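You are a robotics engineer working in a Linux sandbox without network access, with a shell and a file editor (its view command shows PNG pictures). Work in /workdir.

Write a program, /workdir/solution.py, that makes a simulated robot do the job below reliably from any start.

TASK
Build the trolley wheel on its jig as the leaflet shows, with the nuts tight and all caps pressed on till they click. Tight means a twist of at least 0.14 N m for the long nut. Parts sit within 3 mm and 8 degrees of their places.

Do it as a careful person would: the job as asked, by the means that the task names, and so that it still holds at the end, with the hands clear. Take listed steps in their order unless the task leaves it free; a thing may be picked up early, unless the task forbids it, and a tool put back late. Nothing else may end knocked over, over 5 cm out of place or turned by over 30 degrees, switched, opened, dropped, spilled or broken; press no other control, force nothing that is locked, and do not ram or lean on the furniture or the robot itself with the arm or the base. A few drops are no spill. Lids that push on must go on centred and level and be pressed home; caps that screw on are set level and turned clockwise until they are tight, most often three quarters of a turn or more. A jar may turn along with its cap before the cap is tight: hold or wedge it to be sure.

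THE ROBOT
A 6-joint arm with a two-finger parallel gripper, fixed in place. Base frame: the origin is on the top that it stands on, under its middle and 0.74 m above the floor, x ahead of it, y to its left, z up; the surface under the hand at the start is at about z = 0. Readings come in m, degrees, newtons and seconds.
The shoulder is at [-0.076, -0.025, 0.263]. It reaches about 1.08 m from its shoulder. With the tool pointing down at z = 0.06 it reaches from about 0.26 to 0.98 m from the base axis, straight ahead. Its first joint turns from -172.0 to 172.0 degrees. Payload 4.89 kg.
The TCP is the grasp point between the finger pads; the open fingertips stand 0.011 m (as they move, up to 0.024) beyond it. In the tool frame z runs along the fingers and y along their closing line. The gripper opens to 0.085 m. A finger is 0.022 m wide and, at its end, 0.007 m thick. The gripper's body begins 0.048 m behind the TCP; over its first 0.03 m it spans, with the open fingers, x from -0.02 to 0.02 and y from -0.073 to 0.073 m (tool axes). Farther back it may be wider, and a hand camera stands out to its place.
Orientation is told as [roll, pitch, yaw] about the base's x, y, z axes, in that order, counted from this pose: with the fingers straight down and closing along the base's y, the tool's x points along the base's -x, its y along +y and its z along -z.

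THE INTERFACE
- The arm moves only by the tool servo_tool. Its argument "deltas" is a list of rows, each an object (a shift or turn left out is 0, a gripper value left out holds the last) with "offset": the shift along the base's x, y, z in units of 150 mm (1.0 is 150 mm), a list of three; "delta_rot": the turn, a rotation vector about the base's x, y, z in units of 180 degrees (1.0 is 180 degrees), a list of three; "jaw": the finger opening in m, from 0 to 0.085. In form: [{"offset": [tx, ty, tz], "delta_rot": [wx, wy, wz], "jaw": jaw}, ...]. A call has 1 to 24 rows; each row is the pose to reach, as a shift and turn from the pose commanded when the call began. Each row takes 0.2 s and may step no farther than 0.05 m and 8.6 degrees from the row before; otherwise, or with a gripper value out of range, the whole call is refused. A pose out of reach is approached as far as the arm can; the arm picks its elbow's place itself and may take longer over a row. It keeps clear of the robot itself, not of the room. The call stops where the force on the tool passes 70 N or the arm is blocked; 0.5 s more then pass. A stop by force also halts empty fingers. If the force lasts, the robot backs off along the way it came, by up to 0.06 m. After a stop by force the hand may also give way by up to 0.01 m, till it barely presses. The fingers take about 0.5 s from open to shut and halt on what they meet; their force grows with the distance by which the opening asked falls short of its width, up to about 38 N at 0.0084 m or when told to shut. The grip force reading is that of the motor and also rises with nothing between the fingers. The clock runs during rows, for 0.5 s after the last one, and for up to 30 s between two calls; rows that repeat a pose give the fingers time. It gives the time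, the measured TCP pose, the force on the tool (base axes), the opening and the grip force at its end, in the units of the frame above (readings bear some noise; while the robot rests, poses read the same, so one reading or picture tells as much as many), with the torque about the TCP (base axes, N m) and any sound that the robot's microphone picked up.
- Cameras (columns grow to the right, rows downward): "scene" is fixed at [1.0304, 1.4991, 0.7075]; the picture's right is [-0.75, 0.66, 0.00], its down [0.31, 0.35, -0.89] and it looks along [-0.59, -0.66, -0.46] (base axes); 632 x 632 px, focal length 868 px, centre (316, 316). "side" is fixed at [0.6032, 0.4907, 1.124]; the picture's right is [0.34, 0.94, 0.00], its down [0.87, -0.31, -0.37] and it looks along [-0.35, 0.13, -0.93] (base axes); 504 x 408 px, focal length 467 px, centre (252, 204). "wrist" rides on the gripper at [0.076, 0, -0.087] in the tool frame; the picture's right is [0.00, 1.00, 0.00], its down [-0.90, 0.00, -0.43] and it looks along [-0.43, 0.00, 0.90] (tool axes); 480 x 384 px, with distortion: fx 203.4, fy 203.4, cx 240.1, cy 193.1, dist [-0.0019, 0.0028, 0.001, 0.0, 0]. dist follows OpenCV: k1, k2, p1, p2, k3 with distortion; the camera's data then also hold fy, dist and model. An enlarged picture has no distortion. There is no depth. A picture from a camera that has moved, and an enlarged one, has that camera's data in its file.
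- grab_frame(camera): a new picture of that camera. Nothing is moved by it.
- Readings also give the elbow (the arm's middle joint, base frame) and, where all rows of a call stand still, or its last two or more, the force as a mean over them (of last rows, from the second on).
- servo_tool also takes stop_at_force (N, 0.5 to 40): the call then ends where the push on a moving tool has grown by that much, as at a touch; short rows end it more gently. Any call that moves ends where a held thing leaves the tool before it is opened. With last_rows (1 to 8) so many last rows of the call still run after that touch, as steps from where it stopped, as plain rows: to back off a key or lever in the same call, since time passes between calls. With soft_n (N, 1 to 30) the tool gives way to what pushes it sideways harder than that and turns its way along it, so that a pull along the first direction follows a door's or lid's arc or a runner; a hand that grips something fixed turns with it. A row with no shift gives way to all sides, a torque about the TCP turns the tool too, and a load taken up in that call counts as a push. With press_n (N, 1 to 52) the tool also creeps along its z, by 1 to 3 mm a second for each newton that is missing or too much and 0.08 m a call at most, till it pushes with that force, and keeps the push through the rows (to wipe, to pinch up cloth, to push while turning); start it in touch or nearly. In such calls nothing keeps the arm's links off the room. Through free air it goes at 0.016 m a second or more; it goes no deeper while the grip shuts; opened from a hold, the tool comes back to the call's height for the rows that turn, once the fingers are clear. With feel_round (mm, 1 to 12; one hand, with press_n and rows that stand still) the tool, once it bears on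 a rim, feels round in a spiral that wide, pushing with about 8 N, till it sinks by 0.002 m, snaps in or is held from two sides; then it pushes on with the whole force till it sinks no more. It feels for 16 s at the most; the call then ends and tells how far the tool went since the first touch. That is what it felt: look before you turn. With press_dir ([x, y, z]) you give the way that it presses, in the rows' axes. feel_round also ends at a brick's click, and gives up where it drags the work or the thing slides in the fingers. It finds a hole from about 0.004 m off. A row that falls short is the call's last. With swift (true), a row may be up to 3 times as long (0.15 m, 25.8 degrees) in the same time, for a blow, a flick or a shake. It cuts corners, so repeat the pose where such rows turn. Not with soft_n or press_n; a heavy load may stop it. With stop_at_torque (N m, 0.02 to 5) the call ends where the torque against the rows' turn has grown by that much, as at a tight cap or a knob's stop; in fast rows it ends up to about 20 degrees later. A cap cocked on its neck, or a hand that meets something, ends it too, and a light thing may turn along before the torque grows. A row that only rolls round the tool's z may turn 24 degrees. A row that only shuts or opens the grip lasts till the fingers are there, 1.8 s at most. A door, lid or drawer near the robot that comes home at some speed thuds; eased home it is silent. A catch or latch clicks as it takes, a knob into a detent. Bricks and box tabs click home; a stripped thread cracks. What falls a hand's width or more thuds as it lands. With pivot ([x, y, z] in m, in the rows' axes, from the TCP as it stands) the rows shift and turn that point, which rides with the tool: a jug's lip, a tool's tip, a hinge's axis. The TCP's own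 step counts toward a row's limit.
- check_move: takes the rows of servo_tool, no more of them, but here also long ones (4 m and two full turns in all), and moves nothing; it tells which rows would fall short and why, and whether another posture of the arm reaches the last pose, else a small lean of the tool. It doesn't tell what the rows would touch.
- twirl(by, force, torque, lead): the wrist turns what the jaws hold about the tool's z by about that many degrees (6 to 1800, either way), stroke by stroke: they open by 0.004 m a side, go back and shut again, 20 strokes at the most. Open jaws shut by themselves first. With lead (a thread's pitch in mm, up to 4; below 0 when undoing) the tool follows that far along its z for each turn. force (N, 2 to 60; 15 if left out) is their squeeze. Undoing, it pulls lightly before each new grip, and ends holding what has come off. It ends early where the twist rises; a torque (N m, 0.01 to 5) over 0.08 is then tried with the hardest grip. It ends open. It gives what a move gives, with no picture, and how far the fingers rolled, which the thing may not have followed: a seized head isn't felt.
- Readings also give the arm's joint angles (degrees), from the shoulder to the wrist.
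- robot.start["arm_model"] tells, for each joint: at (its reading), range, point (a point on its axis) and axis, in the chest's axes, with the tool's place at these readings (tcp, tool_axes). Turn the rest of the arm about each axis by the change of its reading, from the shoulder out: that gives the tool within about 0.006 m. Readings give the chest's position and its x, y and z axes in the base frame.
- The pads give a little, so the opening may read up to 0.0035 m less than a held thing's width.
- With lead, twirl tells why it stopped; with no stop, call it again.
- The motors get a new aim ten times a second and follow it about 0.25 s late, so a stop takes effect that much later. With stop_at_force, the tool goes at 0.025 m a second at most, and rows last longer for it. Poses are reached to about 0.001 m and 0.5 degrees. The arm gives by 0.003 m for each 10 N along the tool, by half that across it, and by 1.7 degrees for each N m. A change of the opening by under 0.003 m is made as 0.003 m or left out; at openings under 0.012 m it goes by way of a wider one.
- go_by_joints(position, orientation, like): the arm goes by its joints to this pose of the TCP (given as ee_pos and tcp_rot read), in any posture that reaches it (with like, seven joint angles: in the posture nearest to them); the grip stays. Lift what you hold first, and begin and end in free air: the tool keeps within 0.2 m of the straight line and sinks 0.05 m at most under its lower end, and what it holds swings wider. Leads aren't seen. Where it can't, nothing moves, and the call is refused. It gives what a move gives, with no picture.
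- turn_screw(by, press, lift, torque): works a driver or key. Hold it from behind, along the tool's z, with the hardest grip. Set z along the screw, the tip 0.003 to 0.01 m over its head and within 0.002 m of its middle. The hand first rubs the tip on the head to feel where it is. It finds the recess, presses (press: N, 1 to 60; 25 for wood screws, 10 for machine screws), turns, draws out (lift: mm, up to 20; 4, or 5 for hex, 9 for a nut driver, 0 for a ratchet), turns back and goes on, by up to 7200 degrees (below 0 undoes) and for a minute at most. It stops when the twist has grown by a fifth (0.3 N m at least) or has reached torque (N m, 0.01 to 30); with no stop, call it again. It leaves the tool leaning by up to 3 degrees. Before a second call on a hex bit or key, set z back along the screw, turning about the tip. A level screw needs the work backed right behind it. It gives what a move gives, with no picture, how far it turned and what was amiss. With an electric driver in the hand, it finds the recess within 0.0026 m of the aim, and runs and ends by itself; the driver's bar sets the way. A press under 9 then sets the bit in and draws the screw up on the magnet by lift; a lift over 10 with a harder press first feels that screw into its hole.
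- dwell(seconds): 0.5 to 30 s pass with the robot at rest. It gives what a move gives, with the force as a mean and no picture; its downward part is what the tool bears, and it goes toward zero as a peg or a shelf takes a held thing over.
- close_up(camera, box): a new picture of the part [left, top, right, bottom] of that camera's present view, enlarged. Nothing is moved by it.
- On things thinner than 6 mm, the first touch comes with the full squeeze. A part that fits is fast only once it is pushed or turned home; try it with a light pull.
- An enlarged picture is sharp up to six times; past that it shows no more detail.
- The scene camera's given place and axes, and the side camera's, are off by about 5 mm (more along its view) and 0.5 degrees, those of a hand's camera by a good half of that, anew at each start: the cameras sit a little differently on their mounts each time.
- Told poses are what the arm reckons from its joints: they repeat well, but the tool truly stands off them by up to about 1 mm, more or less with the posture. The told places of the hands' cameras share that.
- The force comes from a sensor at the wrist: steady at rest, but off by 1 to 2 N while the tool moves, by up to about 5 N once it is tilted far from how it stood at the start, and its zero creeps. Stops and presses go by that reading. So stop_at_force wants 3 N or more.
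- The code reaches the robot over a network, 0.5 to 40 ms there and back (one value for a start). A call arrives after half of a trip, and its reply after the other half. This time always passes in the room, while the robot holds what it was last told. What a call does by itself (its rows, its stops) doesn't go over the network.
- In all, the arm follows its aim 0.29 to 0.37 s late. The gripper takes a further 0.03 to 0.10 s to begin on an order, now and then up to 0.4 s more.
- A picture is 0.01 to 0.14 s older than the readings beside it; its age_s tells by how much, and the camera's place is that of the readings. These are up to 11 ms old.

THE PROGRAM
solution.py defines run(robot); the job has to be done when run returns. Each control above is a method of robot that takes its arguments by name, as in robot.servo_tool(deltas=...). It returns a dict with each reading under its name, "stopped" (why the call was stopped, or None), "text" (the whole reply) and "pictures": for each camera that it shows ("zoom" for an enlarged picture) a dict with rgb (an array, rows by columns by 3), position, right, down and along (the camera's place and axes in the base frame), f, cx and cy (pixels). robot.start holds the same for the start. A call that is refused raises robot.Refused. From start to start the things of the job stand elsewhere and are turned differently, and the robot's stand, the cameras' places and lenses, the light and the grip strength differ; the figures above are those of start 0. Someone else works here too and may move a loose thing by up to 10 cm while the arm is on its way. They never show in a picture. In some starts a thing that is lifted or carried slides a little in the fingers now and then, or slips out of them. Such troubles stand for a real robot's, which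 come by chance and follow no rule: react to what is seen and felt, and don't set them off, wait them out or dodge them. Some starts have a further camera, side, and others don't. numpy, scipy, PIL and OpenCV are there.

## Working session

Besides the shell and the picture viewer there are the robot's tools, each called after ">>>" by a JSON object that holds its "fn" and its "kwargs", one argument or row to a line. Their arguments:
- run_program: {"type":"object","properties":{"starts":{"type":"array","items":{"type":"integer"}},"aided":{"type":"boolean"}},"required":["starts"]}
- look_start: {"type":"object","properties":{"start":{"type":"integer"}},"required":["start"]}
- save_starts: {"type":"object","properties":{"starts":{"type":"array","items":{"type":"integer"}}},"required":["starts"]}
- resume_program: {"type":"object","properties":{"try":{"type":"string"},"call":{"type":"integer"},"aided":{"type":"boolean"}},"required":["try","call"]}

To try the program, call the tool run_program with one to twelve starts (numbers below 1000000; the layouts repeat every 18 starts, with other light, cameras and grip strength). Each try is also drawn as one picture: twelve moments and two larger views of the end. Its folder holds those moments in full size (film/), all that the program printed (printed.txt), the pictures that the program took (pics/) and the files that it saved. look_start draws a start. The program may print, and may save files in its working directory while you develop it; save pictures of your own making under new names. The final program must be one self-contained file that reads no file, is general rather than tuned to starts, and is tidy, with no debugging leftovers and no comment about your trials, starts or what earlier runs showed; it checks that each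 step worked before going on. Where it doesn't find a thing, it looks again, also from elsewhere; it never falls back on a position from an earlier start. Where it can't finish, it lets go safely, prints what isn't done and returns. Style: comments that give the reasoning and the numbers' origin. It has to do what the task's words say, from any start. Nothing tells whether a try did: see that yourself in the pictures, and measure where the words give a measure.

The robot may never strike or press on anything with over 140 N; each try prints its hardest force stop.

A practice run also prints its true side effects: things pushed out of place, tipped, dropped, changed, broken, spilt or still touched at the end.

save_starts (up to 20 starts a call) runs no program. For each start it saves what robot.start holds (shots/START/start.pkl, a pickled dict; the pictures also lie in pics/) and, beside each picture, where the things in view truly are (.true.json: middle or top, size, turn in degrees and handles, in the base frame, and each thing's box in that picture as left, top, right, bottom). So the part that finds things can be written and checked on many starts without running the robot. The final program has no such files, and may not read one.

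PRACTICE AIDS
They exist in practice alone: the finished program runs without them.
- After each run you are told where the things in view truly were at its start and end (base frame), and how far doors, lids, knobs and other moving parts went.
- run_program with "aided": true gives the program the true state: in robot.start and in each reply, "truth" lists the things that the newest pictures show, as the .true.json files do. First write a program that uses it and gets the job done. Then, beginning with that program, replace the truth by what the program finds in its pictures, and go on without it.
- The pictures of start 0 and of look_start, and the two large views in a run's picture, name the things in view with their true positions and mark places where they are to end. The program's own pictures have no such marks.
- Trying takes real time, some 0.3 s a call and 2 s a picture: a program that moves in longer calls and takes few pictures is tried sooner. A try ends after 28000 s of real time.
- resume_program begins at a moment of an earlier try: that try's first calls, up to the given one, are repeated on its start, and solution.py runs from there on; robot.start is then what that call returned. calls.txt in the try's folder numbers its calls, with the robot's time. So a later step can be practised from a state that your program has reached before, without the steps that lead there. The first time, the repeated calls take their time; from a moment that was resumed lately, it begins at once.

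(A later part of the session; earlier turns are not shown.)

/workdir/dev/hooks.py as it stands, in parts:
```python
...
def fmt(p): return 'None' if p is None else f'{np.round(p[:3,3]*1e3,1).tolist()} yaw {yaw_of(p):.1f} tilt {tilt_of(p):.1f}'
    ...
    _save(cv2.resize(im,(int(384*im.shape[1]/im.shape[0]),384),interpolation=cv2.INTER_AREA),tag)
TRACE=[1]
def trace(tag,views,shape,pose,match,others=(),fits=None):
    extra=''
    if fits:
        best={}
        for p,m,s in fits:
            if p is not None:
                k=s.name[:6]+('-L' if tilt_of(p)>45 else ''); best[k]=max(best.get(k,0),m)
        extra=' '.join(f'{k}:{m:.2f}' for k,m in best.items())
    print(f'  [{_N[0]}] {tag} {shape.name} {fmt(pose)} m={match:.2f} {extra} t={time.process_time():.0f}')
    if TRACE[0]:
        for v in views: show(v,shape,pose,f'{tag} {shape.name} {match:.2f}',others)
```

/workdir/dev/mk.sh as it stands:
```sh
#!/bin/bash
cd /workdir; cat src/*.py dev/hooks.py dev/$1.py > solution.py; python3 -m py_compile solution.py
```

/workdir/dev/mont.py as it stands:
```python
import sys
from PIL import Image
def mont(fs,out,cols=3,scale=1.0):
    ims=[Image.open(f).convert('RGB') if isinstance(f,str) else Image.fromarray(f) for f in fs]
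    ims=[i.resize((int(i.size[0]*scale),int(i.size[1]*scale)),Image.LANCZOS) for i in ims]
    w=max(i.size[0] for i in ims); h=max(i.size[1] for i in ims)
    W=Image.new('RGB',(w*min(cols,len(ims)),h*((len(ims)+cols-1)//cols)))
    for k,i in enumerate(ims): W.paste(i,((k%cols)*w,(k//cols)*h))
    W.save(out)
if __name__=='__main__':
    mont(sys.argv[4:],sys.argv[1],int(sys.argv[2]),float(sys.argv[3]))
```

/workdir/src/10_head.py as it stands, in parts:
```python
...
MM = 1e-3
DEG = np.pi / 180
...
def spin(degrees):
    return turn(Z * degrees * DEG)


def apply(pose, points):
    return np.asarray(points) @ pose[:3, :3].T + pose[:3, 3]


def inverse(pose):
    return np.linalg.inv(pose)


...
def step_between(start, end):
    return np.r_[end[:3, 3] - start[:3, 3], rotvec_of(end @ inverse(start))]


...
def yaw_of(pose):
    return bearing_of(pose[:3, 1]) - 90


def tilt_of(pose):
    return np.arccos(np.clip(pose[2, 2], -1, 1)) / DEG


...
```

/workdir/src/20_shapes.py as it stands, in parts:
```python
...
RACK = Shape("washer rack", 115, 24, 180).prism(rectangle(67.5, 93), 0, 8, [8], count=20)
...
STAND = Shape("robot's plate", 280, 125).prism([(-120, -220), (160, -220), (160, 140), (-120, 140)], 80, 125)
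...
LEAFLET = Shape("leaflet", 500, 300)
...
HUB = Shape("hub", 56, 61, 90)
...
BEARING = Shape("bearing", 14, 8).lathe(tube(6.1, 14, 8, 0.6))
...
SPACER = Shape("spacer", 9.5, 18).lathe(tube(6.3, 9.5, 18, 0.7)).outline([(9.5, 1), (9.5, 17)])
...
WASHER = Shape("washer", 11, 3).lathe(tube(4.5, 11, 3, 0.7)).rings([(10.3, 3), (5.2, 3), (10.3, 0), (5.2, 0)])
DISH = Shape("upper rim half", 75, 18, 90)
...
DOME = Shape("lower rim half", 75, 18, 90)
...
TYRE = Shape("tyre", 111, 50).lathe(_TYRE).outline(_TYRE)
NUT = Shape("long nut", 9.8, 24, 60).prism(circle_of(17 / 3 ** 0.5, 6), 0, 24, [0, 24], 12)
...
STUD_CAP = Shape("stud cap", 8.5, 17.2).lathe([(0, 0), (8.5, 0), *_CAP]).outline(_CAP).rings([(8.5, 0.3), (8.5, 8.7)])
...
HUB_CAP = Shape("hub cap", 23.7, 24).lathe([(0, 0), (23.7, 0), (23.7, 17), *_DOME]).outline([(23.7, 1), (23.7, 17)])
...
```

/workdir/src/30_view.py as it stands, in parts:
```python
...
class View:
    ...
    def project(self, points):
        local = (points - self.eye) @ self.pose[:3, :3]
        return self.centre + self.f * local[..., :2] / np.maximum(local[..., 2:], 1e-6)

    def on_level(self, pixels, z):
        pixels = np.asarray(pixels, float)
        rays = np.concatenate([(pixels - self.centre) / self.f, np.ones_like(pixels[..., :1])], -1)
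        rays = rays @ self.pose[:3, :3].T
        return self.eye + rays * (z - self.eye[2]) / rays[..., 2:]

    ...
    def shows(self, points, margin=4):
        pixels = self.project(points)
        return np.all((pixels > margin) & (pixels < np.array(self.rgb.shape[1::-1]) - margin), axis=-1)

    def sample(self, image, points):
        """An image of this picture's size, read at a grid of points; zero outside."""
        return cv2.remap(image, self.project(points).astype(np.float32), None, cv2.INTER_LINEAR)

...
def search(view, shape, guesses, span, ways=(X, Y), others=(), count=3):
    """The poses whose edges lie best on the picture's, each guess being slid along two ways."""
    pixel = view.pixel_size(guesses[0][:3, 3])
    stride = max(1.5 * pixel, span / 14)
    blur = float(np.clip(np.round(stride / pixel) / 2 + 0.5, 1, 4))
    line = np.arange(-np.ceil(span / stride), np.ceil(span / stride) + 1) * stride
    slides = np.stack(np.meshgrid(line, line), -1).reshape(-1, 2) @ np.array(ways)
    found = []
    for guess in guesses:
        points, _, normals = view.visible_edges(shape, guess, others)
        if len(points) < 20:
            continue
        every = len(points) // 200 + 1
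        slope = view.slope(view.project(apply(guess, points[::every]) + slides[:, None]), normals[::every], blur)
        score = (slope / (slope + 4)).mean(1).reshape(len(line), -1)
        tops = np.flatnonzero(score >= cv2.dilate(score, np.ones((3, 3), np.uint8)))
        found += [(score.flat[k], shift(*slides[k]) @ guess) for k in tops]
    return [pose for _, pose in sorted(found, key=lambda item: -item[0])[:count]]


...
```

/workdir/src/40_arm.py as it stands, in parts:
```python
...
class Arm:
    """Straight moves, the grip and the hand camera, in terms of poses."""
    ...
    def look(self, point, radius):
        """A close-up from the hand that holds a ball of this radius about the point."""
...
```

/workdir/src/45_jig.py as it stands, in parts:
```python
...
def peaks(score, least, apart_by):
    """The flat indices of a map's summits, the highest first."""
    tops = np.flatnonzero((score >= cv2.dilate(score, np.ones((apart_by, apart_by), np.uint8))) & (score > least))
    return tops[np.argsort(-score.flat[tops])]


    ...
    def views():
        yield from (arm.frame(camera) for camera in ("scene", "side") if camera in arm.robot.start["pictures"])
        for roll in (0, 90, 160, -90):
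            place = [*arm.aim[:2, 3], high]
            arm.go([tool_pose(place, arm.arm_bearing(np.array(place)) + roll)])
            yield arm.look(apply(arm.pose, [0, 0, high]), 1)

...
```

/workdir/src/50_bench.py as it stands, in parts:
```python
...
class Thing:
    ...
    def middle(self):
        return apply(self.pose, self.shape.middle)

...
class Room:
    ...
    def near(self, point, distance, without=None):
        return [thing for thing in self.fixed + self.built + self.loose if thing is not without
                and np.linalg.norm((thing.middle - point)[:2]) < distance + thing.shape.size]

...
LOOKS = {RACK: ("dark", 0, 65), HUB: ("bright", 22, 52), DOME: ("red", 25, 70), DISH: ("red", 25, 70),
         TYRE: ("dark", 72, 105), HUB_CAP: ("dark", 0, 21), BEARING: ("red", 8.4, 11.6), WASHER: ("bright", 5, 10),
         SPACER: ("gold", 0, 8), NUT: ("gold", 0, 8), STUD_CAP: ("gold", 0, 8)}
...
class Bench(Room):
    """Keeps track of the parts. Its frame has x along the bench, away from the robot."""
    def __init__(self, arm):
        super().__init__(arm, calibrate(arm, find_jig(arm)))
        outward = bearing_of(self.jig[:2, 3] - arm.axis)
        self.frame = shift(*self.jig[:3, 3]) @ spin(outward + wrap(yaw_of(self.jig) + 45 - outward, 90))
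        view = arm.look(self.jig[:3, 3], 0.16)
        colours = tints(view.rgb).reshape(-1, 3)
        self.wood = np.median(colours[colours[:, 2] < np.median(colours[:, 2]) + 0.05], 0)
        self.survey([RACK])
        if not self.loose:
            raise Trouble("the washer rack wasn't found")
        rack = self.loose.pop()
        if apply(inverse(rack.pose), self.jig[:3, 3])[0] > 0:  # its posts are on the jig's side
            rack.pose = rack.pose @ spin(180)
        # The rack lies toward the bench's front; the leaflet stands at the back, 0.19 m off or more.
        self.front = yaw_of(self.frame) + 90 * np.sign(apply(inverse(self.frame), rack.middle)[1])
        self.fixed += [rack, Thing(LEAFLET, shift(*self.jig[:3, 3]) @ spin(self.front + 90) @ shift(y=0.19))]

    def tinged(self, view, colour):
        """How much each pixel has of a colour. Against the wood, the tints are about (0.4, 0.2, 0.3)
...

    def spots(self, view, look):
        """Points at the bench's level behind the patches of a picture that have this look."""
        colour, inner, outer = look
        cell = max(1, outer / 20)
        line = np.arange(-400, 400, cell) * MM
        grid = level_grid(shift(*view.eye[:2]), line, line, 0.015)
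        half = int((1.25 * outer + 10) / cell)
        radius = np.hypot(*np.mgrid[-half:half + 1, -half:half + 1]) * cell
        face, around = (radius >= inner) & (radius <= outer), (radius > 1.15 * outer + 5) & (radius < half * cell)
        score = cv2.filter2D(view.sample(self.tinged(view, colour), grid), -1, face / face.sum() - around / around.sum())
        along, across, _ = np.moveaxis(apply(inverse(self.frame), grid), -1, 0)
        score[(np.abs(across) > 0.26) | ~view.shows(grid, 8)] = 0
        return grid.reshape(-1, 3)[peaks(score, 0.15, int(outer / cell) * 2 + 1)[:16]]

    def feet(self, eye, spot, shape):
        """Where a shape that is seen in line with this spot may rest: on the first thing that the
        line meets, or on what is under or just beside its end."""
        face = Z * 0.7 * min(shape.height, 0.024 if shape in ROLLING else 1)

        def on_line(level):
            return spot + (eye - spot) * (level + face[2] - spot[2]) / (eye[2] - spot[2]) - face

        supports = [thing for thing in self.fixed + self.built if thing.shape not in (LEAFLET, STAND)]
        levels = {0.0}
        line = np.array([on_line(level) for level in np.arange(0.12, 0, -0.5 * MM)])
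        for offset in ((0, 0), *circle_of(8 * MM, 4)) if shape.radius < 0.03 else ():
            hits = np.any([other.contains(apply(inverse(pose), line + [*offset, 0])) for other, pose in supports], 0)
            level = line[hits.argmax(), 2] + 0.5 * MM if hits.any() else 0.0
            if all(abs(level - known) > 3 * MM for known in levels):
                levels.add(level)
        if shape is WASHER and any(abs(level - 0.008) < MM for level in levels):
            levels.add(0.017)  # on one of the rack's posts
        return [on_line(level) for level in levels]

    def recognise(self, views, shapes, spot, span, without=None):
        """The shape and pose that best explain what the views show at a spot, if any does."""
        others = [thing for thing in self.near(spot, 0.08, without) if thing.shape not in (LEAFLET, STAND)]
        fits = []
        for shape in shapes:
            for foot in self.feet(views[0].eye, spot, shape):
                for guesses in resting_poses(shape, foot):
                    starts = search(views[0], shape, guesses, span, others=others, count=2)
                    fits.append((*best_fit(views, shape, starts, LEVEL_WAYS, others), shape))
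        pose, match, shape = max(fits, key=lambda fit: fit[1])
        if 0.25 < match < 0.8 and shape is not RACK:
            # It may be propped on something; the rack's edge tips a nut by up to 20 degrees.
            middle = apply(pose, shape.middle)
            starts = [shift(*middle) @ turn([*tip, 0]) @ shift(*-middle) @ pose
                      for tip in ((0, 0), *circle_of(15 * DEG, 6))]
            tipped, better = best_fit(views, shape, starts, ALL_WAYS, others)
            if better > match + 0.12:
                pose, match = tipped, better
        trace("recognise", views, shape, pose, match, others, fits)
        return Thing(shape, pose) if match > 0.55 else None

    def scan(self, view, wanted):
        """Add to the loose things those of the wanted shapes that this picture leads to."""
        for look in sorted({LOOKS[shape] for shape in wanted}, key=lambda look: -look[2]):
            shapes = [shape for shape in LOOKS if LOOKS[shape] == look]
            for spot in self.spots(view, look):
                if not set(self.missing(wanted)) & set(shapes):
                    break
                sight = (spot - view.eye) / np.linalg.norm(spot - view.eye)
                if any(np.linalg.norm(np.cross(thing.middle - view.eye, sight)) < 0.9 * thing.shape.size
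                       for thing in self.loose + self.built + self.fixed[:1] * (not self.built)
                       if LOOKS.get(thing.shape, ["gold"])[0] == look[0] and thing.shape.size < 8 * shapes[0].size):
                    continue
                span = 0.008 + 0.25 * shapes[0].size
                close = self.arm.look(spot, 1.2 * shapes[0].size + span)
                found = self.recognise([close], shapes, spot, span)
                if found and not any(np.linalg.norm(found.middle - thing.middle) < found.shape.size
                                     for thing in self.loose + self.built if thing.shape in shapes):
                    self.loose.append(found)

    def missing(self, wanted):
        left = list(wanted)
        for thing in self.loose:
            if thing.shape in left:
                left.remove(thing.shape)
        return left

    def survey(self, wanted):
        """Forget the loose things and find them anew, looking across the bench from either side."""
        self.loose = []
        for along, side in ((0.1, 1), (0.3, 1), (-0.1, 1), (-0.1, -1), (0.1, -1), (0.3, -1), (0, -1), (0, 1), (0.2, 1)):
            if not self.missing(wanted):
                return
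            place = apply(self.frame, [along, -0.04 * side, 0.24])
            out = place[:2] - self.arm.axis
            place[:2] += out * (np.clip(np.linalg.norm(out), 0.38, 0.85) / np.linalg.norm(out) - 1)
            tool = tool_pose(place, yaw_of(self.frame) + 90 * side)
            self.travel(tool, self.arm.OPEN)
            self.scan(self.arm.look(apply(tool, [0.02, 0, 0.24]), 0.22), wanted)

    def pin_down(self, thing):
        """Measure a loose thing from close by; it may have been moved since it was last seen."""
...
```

View /workdir/tmp/a.png

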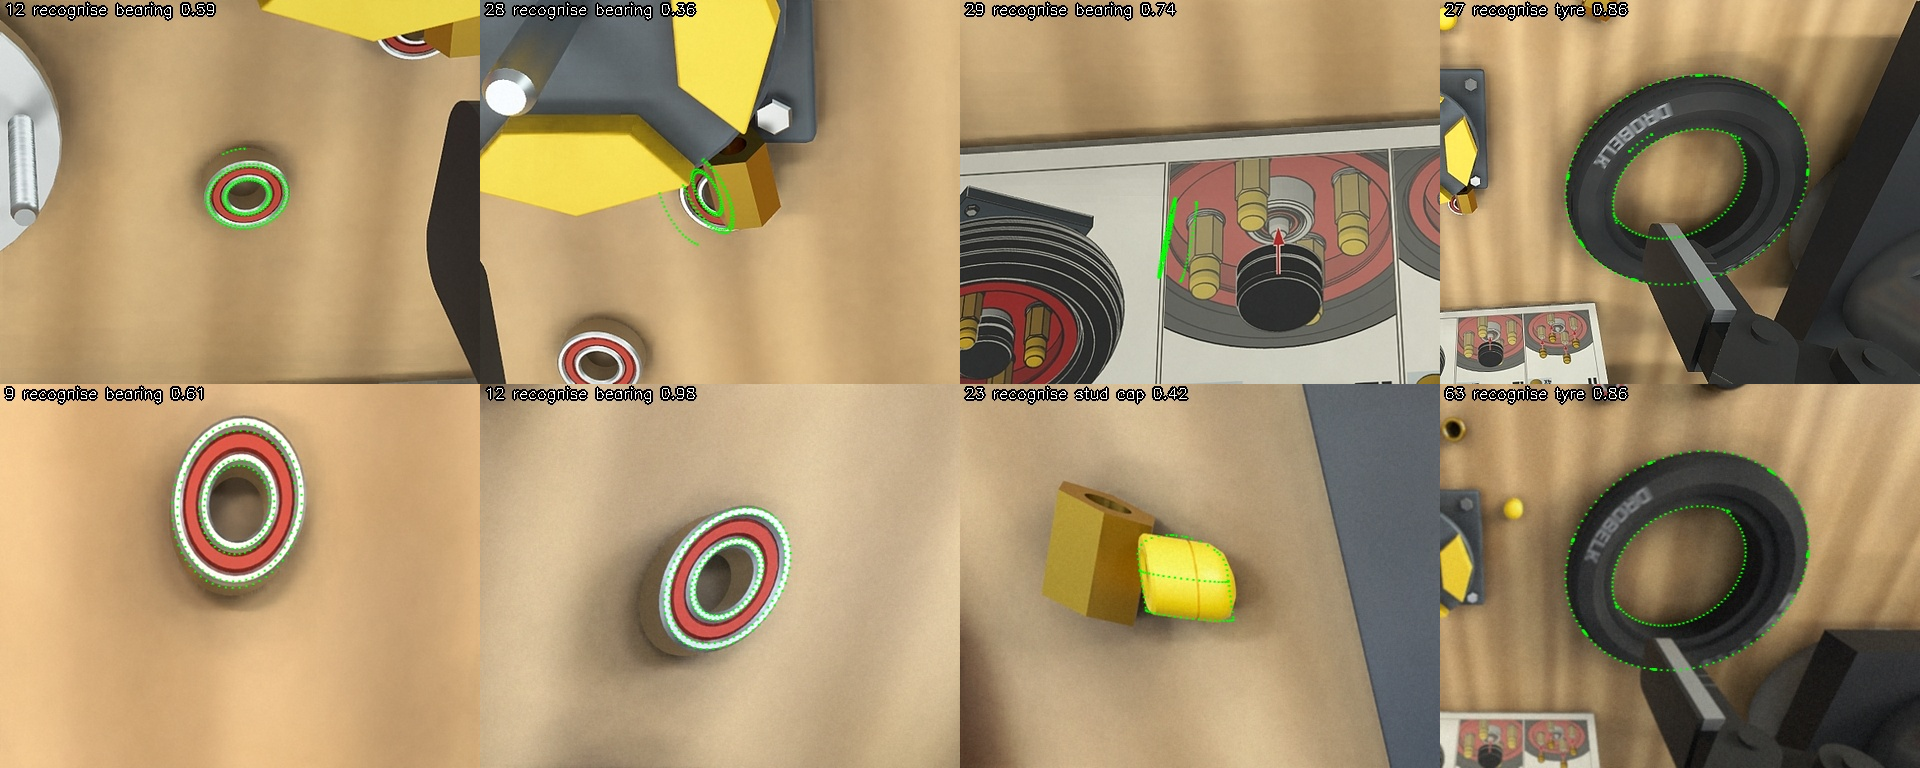

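```bash
cd /workdir && python3 - <<'EOF'
s=open('src/30_view.py').read()
s=s.replace('''    return [pose for _, pose in sorted(found, key=lambda item: -item[0])[:count]]
''','''    best = [pose for _, pose in sorted(found, key=lambda item: -item[0])[:count]]
    if stride > 2 * pixel:  # edges that run close together are easily taken for each other
        best = [fine for pose in best for fine in search(view, shape, [pose], 2.5 * stride, ways, others, 1)]
    return best
''')
open('src/30_view.py','w').write(s)
s=open('src/50_bench.py').read()
s=s.replace('''        score = cv2.filter2D(view.sample(self.tinged(view, colour), grid), -1, face / face.sum() - around / around.sum())
        along, across, _ = np.moveaxis(apply(inverse(self.frame), grid), -1, 0)
        score[(np.abs(across) > 0.26) | ~view.shows(grid, 8)] = 0
        return grid.reshape(-1, 3)[peaks(score, 0.15, int(outer / cell) * 2 + 1)[:16]]
''','''        patches = view.sample(self.tinged(view, colour), grid)
        if not self.built:  # the jig's yellow blocks
            patches[np.linalg.norm((view.on_level(view.project(grid), 0.05) - self.jig[:3, 3])[..., :2], axis=-1) < 0.058] = 0
        score = cv2.filter2D(patches, -1, face / face.sum() - around / around.sum())
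        forward = (grid - self.jig[:3, 3]) @ spin(self.front)[:3, 0]
        score[(forward < -0.2) | (forward > 0.26) | ~view.shows(grid, 8)] = 0  # the leaflet and the floor
        return grid.reshape(-1, 3)[peaks(score, least, int(outer / cell) * 2 + 1)[:16]]
''').replace('def spots(self, view, look):','def spots(self, view, look, least):').replace('self.spots(view, look):','self.spots(view, look, least):').replace('def scan(self, view, wanted):','def scan(self, view, wanted, least):')
s=s.replace(''' + self.fixed[:1] * (not self.built)
                       if LOOKS.get(thing.shape, ["gold"])[0] == look[0]''','''
                       if LOOKS[thing.shape][0] == look[0]''')
s=s.replace('''        self.survey([RACK])
''','''        self.front = yaw_of(self.frame) - 90
        self.survey([RACK])
''')
s=s.replace('''        for along, side in ((0.1, 1), (0.3, 1), (-0.1, 1), (-0.1, -1), (0.1, -1), (0.3, -1), (0, -1), (0, 1), (0.2, 1)):
''','''        for stop, (along, side) in enumerate(((0.1, 1), (0.3, 1), (-0.1, 1), (-0.1, -1), (0.1, -1), (0.3, -1),
                                              (0.2, -1), (0, -1), (0, 1), (0.2, 1), (0.4, 1))):
''').replace('''0.22), wanted)''','''0.22), wanted, 0.35 if stop < 6 else 0.12)''')
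s=s.replace('''            if better > match + 0.12:
''','''            change = step_between(pose, tipped)
            if better > match + 0.12 and (np.linalg.norm(change[3:5]) > 4 * DEG or change[2] > 2 * MM):
''')
s=s.replace('''supports = [thing for thing in self.fixed + self.built if thing.shape not in (LEAFLET, STAND)]''','''supports = [thing for thing in self.near(spot, 0.06, without) if thing.shape not in (LEAFLET, STAND)]''')
s=s.replace('def feet(self, eye, spot, shape):','def feet(self, eye, spot, shape, supports):').replace('''        supports = [thing for thing in self.near(spot, 0.06, without) if thing.shape not in (LEAFLET, STAND)]
''','').replace('self.feet(views[0].eye, spot, shape)','self.feet(views[0].eye, spot, shape, others)').replace('if shape.radius < 0.03 else ()','if shape.radius < 0.03 and supports else ()')
s=s.replace('''key=lambda look: -look[2]):''','''key=lambda look: (look[2] < 20, look[2])):''')
open('src/50_bench.py','w').write(s)
s=open('dev/hooks.py').read()
s=s.replace('''    print(f'  [{_N[0]}] {tag}''','''    note(f'  [{_N[0]}] {tag}''').replace("TRACE=[1]","TRACE=[1]\n_LAST={}\ndef note(*a):\n    with open('trace.txt','a') as f: print(*a,file=f)").replace("    extra=''\n","    extra=''; _LAST.update(match=match,n=_N[0])\n")
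open('dev/hooks.py','w').write(s)
EOF
cat > dev/exp17.py <<'EOF'
def run(robot):
    a=Arm(robot); b=Bench(a)
    wanted=[HUB,BEARING,BEARING,SPACER,DOME,TYRE,DISH,HUB_CAP]+[WASHER,NUT,STUD_CAP]*4
    b.survey(wanted)
    print('missing',[s.name for s in b.missing(wanted)],len(b.loose),_N[0])
    for t in sorted(b.loose,key=lambda t:t.middle[0]+t.middle[1]):
        if t.shape is WASHER and t.middle[0]<0.3: continue
        old=t.pose
        try: b.pin_down(t)
        except Trouble as e: print(_LAST,e); continue
        d=np.linalg.norm(apply(old,t.shape.middle)-t.middle)*1e3
        if _LAST['match']<0.75 or d>1.5 or 1<tilt_of(t.pose)<89 or tilt_of(t.pose)>91: print(_LAST['n'],t.shape.name,fmt(t.pose),'m%.2f d%.1f'%(_LAST['match'],d))
EOF
dev/mk.sh exp17
```

```text
(no output)
```

>>> {"fn": "run_program", "kwargs": {
  "starts": [0,1,2,3,4,5,6,11,12,13,14,15]
}}

```text
start 0: the program ran to its end; ended at 325 s after 231 calls; force stops 0; side effects: none; picture: runs/025_start0/film.png
truly, at the start (base frame, m): 
truly, at the end (base frame, m): 
missing ['stud cap'] 22 42
42 tyre [247.8, 186.4, 0.0] yaw 0.7 tilt 0.0 m0.67 d0.6
{'match': np.float32(0.22326632), 'n': 44} the long nut isn't where it was
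{'match': np.float32(0.13222218), 'n': 48} the spacer isn't where it was
50 long nut [86.2, 514.3, 8.5] yaw 3.2 tilt 90.0 m0.66 d0.8
{'match': np.float32(0.25778311), 'n': 52} the spacer isn't where it was
54 stud cap [102.2, 544.6, 0.0] yaw -0.0 tilt 0.0 m0.63 d0.5

start 1: the program ran to its end; ended at 218 s after 175 calls; force stops 0; side effects: none; picture: runs/025_start1/film.png
truly, at the start (base frame, m): 
truly, at the end (base frame, m): 
missing [] 20 28
28 tyre [255.7, 183.4, 0.0] yaw 0.5 tilt 0.0 m0.57 d0.6
36 bearing [236.1, 384.7, 0.0] yaw 0.1 tilt 0.0 m0.65 d0.2
40 long nut [287.1, 439.5, 8.5] yaw -264.3 tilt 90.0 m0.58 d0.6
44 stud cap [180.4, 610.5, 0.0] yaw 0.0 tilt 0.0 m0.56 d0.5
50 long nut [344.8, 494.6, 8.5] yaw -232.0 tilt 90.0 m0.61 d0.5

start 2: the program ran to its end; ended at 234 s after 188 calls; force stops 0; side effects: none; picture: runs/025_start2/film.png
truly, at the start (base frame, m): 
truly, at the end (base frame, m): 
missing [] 20 28
30 long nut [334.7, -207.3, 8.5] yaw 70.1 tilt 90.0 m0.73 d0.5
{'match': np.float32(0.5410476), 'n': 32} the tyre isn't where it was
36 long nut [512.5, -235.5, 8.5] yaw 32.9 tilt 90.0 m0.69 d0.2
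44 washer [653.0, -265.8, 17.0] yaw 0.0 tilt 0.0 m0.71 d0.2
{'match': np.float32(0.43880662), 'n': 46} the long nut isn't where it was
{'match': np.float32(0.30167967), 'n': 48} the long nut isn't where it was
58 washer [652.7, -121.9, 17.0] yaw 0.0 tilt 0.0 m0.98 d3.7

start 3: the program ran to its end; ended at 264 s after 203 calls; force stops 0; side effects: none; picture: runs/025_start3/film.png
truly, at the start (base frame, m): 
truly, at the end (base frame, m): 
missing [] 20 39
39 tyre [249.7, 133.6, 0.0] yaw 0.5 tilt 0.0 m0.68 d0.3
55 long nut [54.2, 711.5, 8.5] yaw -2.7 tilt 90.0 m0.66 d0.8
63 bearing [390.8, 492.8, 0.0] yaw 0.1 tilt 0.0 m0.70 d0.3
69 lower rim half [100.9, 861.4, 0.0] yaw 77.5 tilt 0.0 m0.83 d1.9
73 upper rim half [326.2, 828.3, 0.0] yaw 44.4 tilt 0.0 m0.75 d0.7

start 4: the program ran to its end; ended at 208 s after 171 calls; force stops 0; side effects: none; picture: runs/025_start4/film.png
truly, at the start (base frame, m): 
truly, at the end (base frame, m): 
missing [] 20 26
{'match': np.float32(0.5062411), 'n': 26} the tyre isn't where it was
28 long nut [86.5, 378.3, 8.5] yaw 24.5 tilt 90.0 m0.80 d1.5
30 bearing [154.7, 360.5, 0.0] yaw 0.1 tilt 0.0 m0.68 d1.8
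50 long nut [358.0, 558.8, 8.5] yaw -197.3 tilt 90.0 m0.61 d0.6
52 lower rim half [65.5, 891.8, 0.0] yaw 76.7 tilt 0.0 m0.92 d1.6

start 5: the program ran to its end; ended at 216 s after 173 calls; force stops 0; side effects: none; picture: runs/025_start5/film.png
truly, at the start (base frame, m): 
truly, at the end (base frame, m): 
missing [] 20 22
22 tyre [277.6, 171.8, 0.0] yaw 0.6 tilt 0.0 m0.58 d1.0
24 spacer [179.1, 317.2, 0.0] yaw 0.0 tilt 0.0 m0.64 d0.6
32 long nut [399.8, 449.5, 8.5] yaw 22.6 tilt 90.0 m0.62 d0.3
34 bearing [314.6, 531.6, 0.2] yaw 0.1 tilt 4.7 m0.67 d0.7
44 stud cap [393.0, 600.6, 0.0] yaw -0.0 tilt 0.0 m0.72 d0.1
46 washer [366.0, 652.1, 17.0] yaw 0.0 tilt 0.0 m0.70 d0.2
{'match': np.float32(0.39187708), 'n': 50} the stud cap isn't where it was
54 long nut [311.8, 828.7, 8.5] yaw 62.0 tilt 90.0 m0.62 d0.6
56 upper rim half [294.9, 942.5, 0.0] yaw 35.9 tilt 0.0 m0.69 d0.4

start 6: the program ran to its end; ended at 217 s after 178 calls; force stops 0; side effects: none; picture: runs/025_start6/film.png
truly, at the start (base frame, m): 
truly, at the end (base frame, m): 
missing [] 20 34
34 tyre [294.9, 194.8, 0.0] yaw 0.5 tilt 0.0 m0.57 d0.9
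54 long nut [229.9, 594.9, 8.5] yaw -209.8 tilt 90.0 m0.65 d0.1

start 11: the program ran to its end; ended at 236 s after 182 calls; force stops 0; side effects: none; picture: runs/025_start11/film.png
truly, at the start (base frame, m): 
truly, at the end (base frame, m): 
missing [] 20 37
37 tyre [142.5, 302.4, 0.0] yaw 0.6 tilt 0.0 m0.71 d2.4
39 stud cap [61.6, 473.5, 0.0] yaw 0.0 tilt 0.0 m0.81 d1.8
41 spacer [100.4, 534.9, 0.0] yaw 0.1 tilt 0.0 m0.67 d1.4
43 long nut [52.9, 575.1, 8.5] yaw -207.4 tilt 90.0 m0.56 d1.5
45 hub cap [349.2, 295.8, 0.0] yaw -0.1 tilt 0.0 m0.70 d1.0
47 bearing [313.6, 375.5, 0.0] yaw 0.2 tilt 0.0 m0.69 d2.1
49 stud cap [291.6, 438.5, 0.0] yaw -0.0 tilt 0.0 m0.75 d1.8
55 long nut [333.5, 472.8, 8.5] yaw -199.7 tilt 90.0 m0.58 d1.0
59 bearing [329.3, 539.3, 0.0] yaw 0.1 tilt 0.0 m0.67 d1.4
67 washer [367.0, 653.4, 17.0] yaw 0.0 tilt 0.0 m0.64 d1.0
69 long nut [316.8, 710.2, 16.5] yaw 67.5 tilt 90.0 m0.71 d0.5

start 12: the program ran to its end; ended at 206 s after 159 calls; force stops 0; side effects: none; picture: runs/025_start12/film.png
truly, at the start (base frame, m): 
truly, at the end (base frame, m): 
missing [] 20 23
25 tyre [149.1, 243.5, 0.0] yaw 0.6 tilt 0.0 m0.66 d1.0
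27 stud cap [-56.7, 492.9, 0.0] yaw 0.0 tilt 0.0 m0.56 d0.9
31 long nut [-91.1, 578.4, 8.5] yaw 86.3 tilt 90.0 m0.69 d1.1
35 long nut [169.7, 392.2, 8.5] yaw -264.7 tilt 90.0 m0.67 d0.5
39 spacer [233.6, 412.2, 0.0] yaw 0.0 tilt 0.0 m0.73 d0.6
51 lower rim half [41.6, 908.3, 0.0] yaw 67.8 tilt 0.0 m0.84 d2.7
53 upper rim half [246.2, 909.7, 0.0] yaw 47.0 tilt 0.0 m0.75 d1.0

start 13: the program ran to its end; ended at 220 s after 177 calls; force stops 0; side effects: none; picture: runs/025_start13/film.png
truly, at the start (base frame, m): 
truly, at the end (base frame, m): 
missing [] 20 35
{'match': np.float32(0.51720566), 'n': 35} the tyre isn't where it was
43 spacer [310.4, 458.7, 0.0] yaw 0.1 tilt 0.0 m0.74 d0.6
{'match': np.float32(0.24805638), 'n': 47} the bearing isn't where it was
49 lower rim half [2.0, 859.2, 0.0] yaw 71.0 tilt 0.0 m0.64 d0.5
{'match': np.float32(0.1881025), 'n': 51} the bearing isn't where it was
{'match': np.float32(0.5234483), 'n': 53} the long nut isn't where it was
57 washer [319.0, 653.4, 17.0] yaw 0.0 tilt 0.0 m0.60 d0.1
61 washer [366.9, 653.1, 17.0] yaw 0.0 tilt 0.0 m0.75 d0.4
67 long nut [372.6, 780.3, 8.5] yaw -245.7 tilt 90.0 m0.74 d0.5
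69 upper rim half [356.9, 949.7, 0.0] yaw 59.3 tilt 0.0 m0.72 d0.3

start 14: the program ran to its end; ended at 208 s after 175 calls; force stops 0; side effects: none; picture: runs/025_start14/film.png
truly, at the start (base frame, m): 
truly, at the end (base frame, m): 
missing [] 20 26
26 tyre [235.7, 164.7, 0.0] yaw 0.6 tilt 0.0 m0.71 d0.9
30 long nut [144.6, 414.3, 8.5] yaw -256.3 tilt 90.0 m0.67 d1.4
36 long nut [327.1, 373.0, 8.5] yaw 33.1 tilt 90.0 m0.87 d1.6
48 bearing [369.9, 510.5, 0.0] yaw 0.1 tilt 0.0 m0.73 d0.9
52 washer [318.3, 653.4, 17.0] yaw -0.0 tilt 0.0 m0.74 d0.5
54 lower rim half [70.9, 899.3, 0.0] yaw 64.5 tilt 0.0 m0.88 d1.9

start 15: the program ran to its end; ended at 209 s after 170 calls; force stops 0; side effects: none; picture: runs/025_start15/film.png
truly, at the start (base frame, m): 
truly, at the end (base frame, m): 
missing [] 20 27
27 tyre [163.4, 293.7, 0.0] yaw 0.5 tilt 0.0 m0.59 d0.5
33 bearing [346.5, 270.3, 0.0] yaw 0.2 tilt 0.0 m0.66 d0.9
47 stud cap [319.8, 546.7, 0.0] yaw -0.0 tilt 0.0 m0.73 d0.3
49 spacer [275.3, 591.6, 0.0] yaw 0.1 tilt 0.0 m0.65 d0.2
57 long nut [322.6, 723.0, 16.5] yaw -234.3 tilt 90.0 m0.61 d0.3
```

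```bash
cd /workdir && cd runs && python3 ../dev/mont.py ../tmp/a.png 5 0.8 025_start0/v044.jpg 025_start0/v045.jpg 025_start0/v048.jpg 025_start0/v052.jpg 025_start1/v044.jpg 025_start2/v046.jpg 025_start2/v047.jpg 025_start2/v048.jpg 025_start2/v049.jpg 025_start1/v045.jpg 025_start5/v050.jpg 025_start5/v051.jpg 025_start13/v047.jpg 025_start13/v051.jpg 025_start13/v053.jpg 025_start13/v035.jpg 025_start13/v036.jpg 025_start4/v026.jpg 025_start4/v027.jpg 025_start13/v054.jpg; grep -h "m=0.5[5-9]\|m=0.[6-7]" 025_start0/trace.txt | head -12 | cut -c1-110
```

```text
  [18] recognise hub [89.3, 688.1, 0.0] yaw 67.4 tilt 0.0 m=0.76 hub:0.76 t=10
  [29] recognise long nut [87.8, 443.1, 8.5] yaw 34.8 tilt 90.0 m=0.58 spacer:0.18 spacer-L:0.52 long n:0.31 l
  [38] recognise bearing [162.3, 384.9, 0.0] yaw 0.1 tilt 0.0 m=0.69 bearin:0.69 bearin-L:0.38 t=28
  [40] recognise spacer [193.6, 448.3, 54.5] yaw 0.0 tilt 0.0 m=0.57 spacer:0.57 spacer-L:0.27 long n:0.34 lon
  [41] recognise spacer [153.5, 425.7, 9.5] yaw 59.8 tilt 90.0 m=0.66 spacer:0.60 spacer-L:0.66 long n:0.40 lo
  [42] recognise tyre [247.8, 186.4, 0.0] yaw 0.7 tilt 0.0 m=0.67 tyre:0.67 t=41
  [50] recognise long nut [86.2, 514.3, 8.5] yaw 3.2 tilt 90.0 m=0.66 long n:0.22 long n-L:0.66 t=44
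  [54] recognise stud cap [102.2, 544.6, 0.0] yaw -0.0 tilt 0.0 m=0.63 stud c:0.63 stud c-L:0.29 t=46
  [80] recognise upper rim half [343.5, 918.7, 0.0] yaw 59.6 tilt 0.0 m=0.79 upper :0.79 t=55
```

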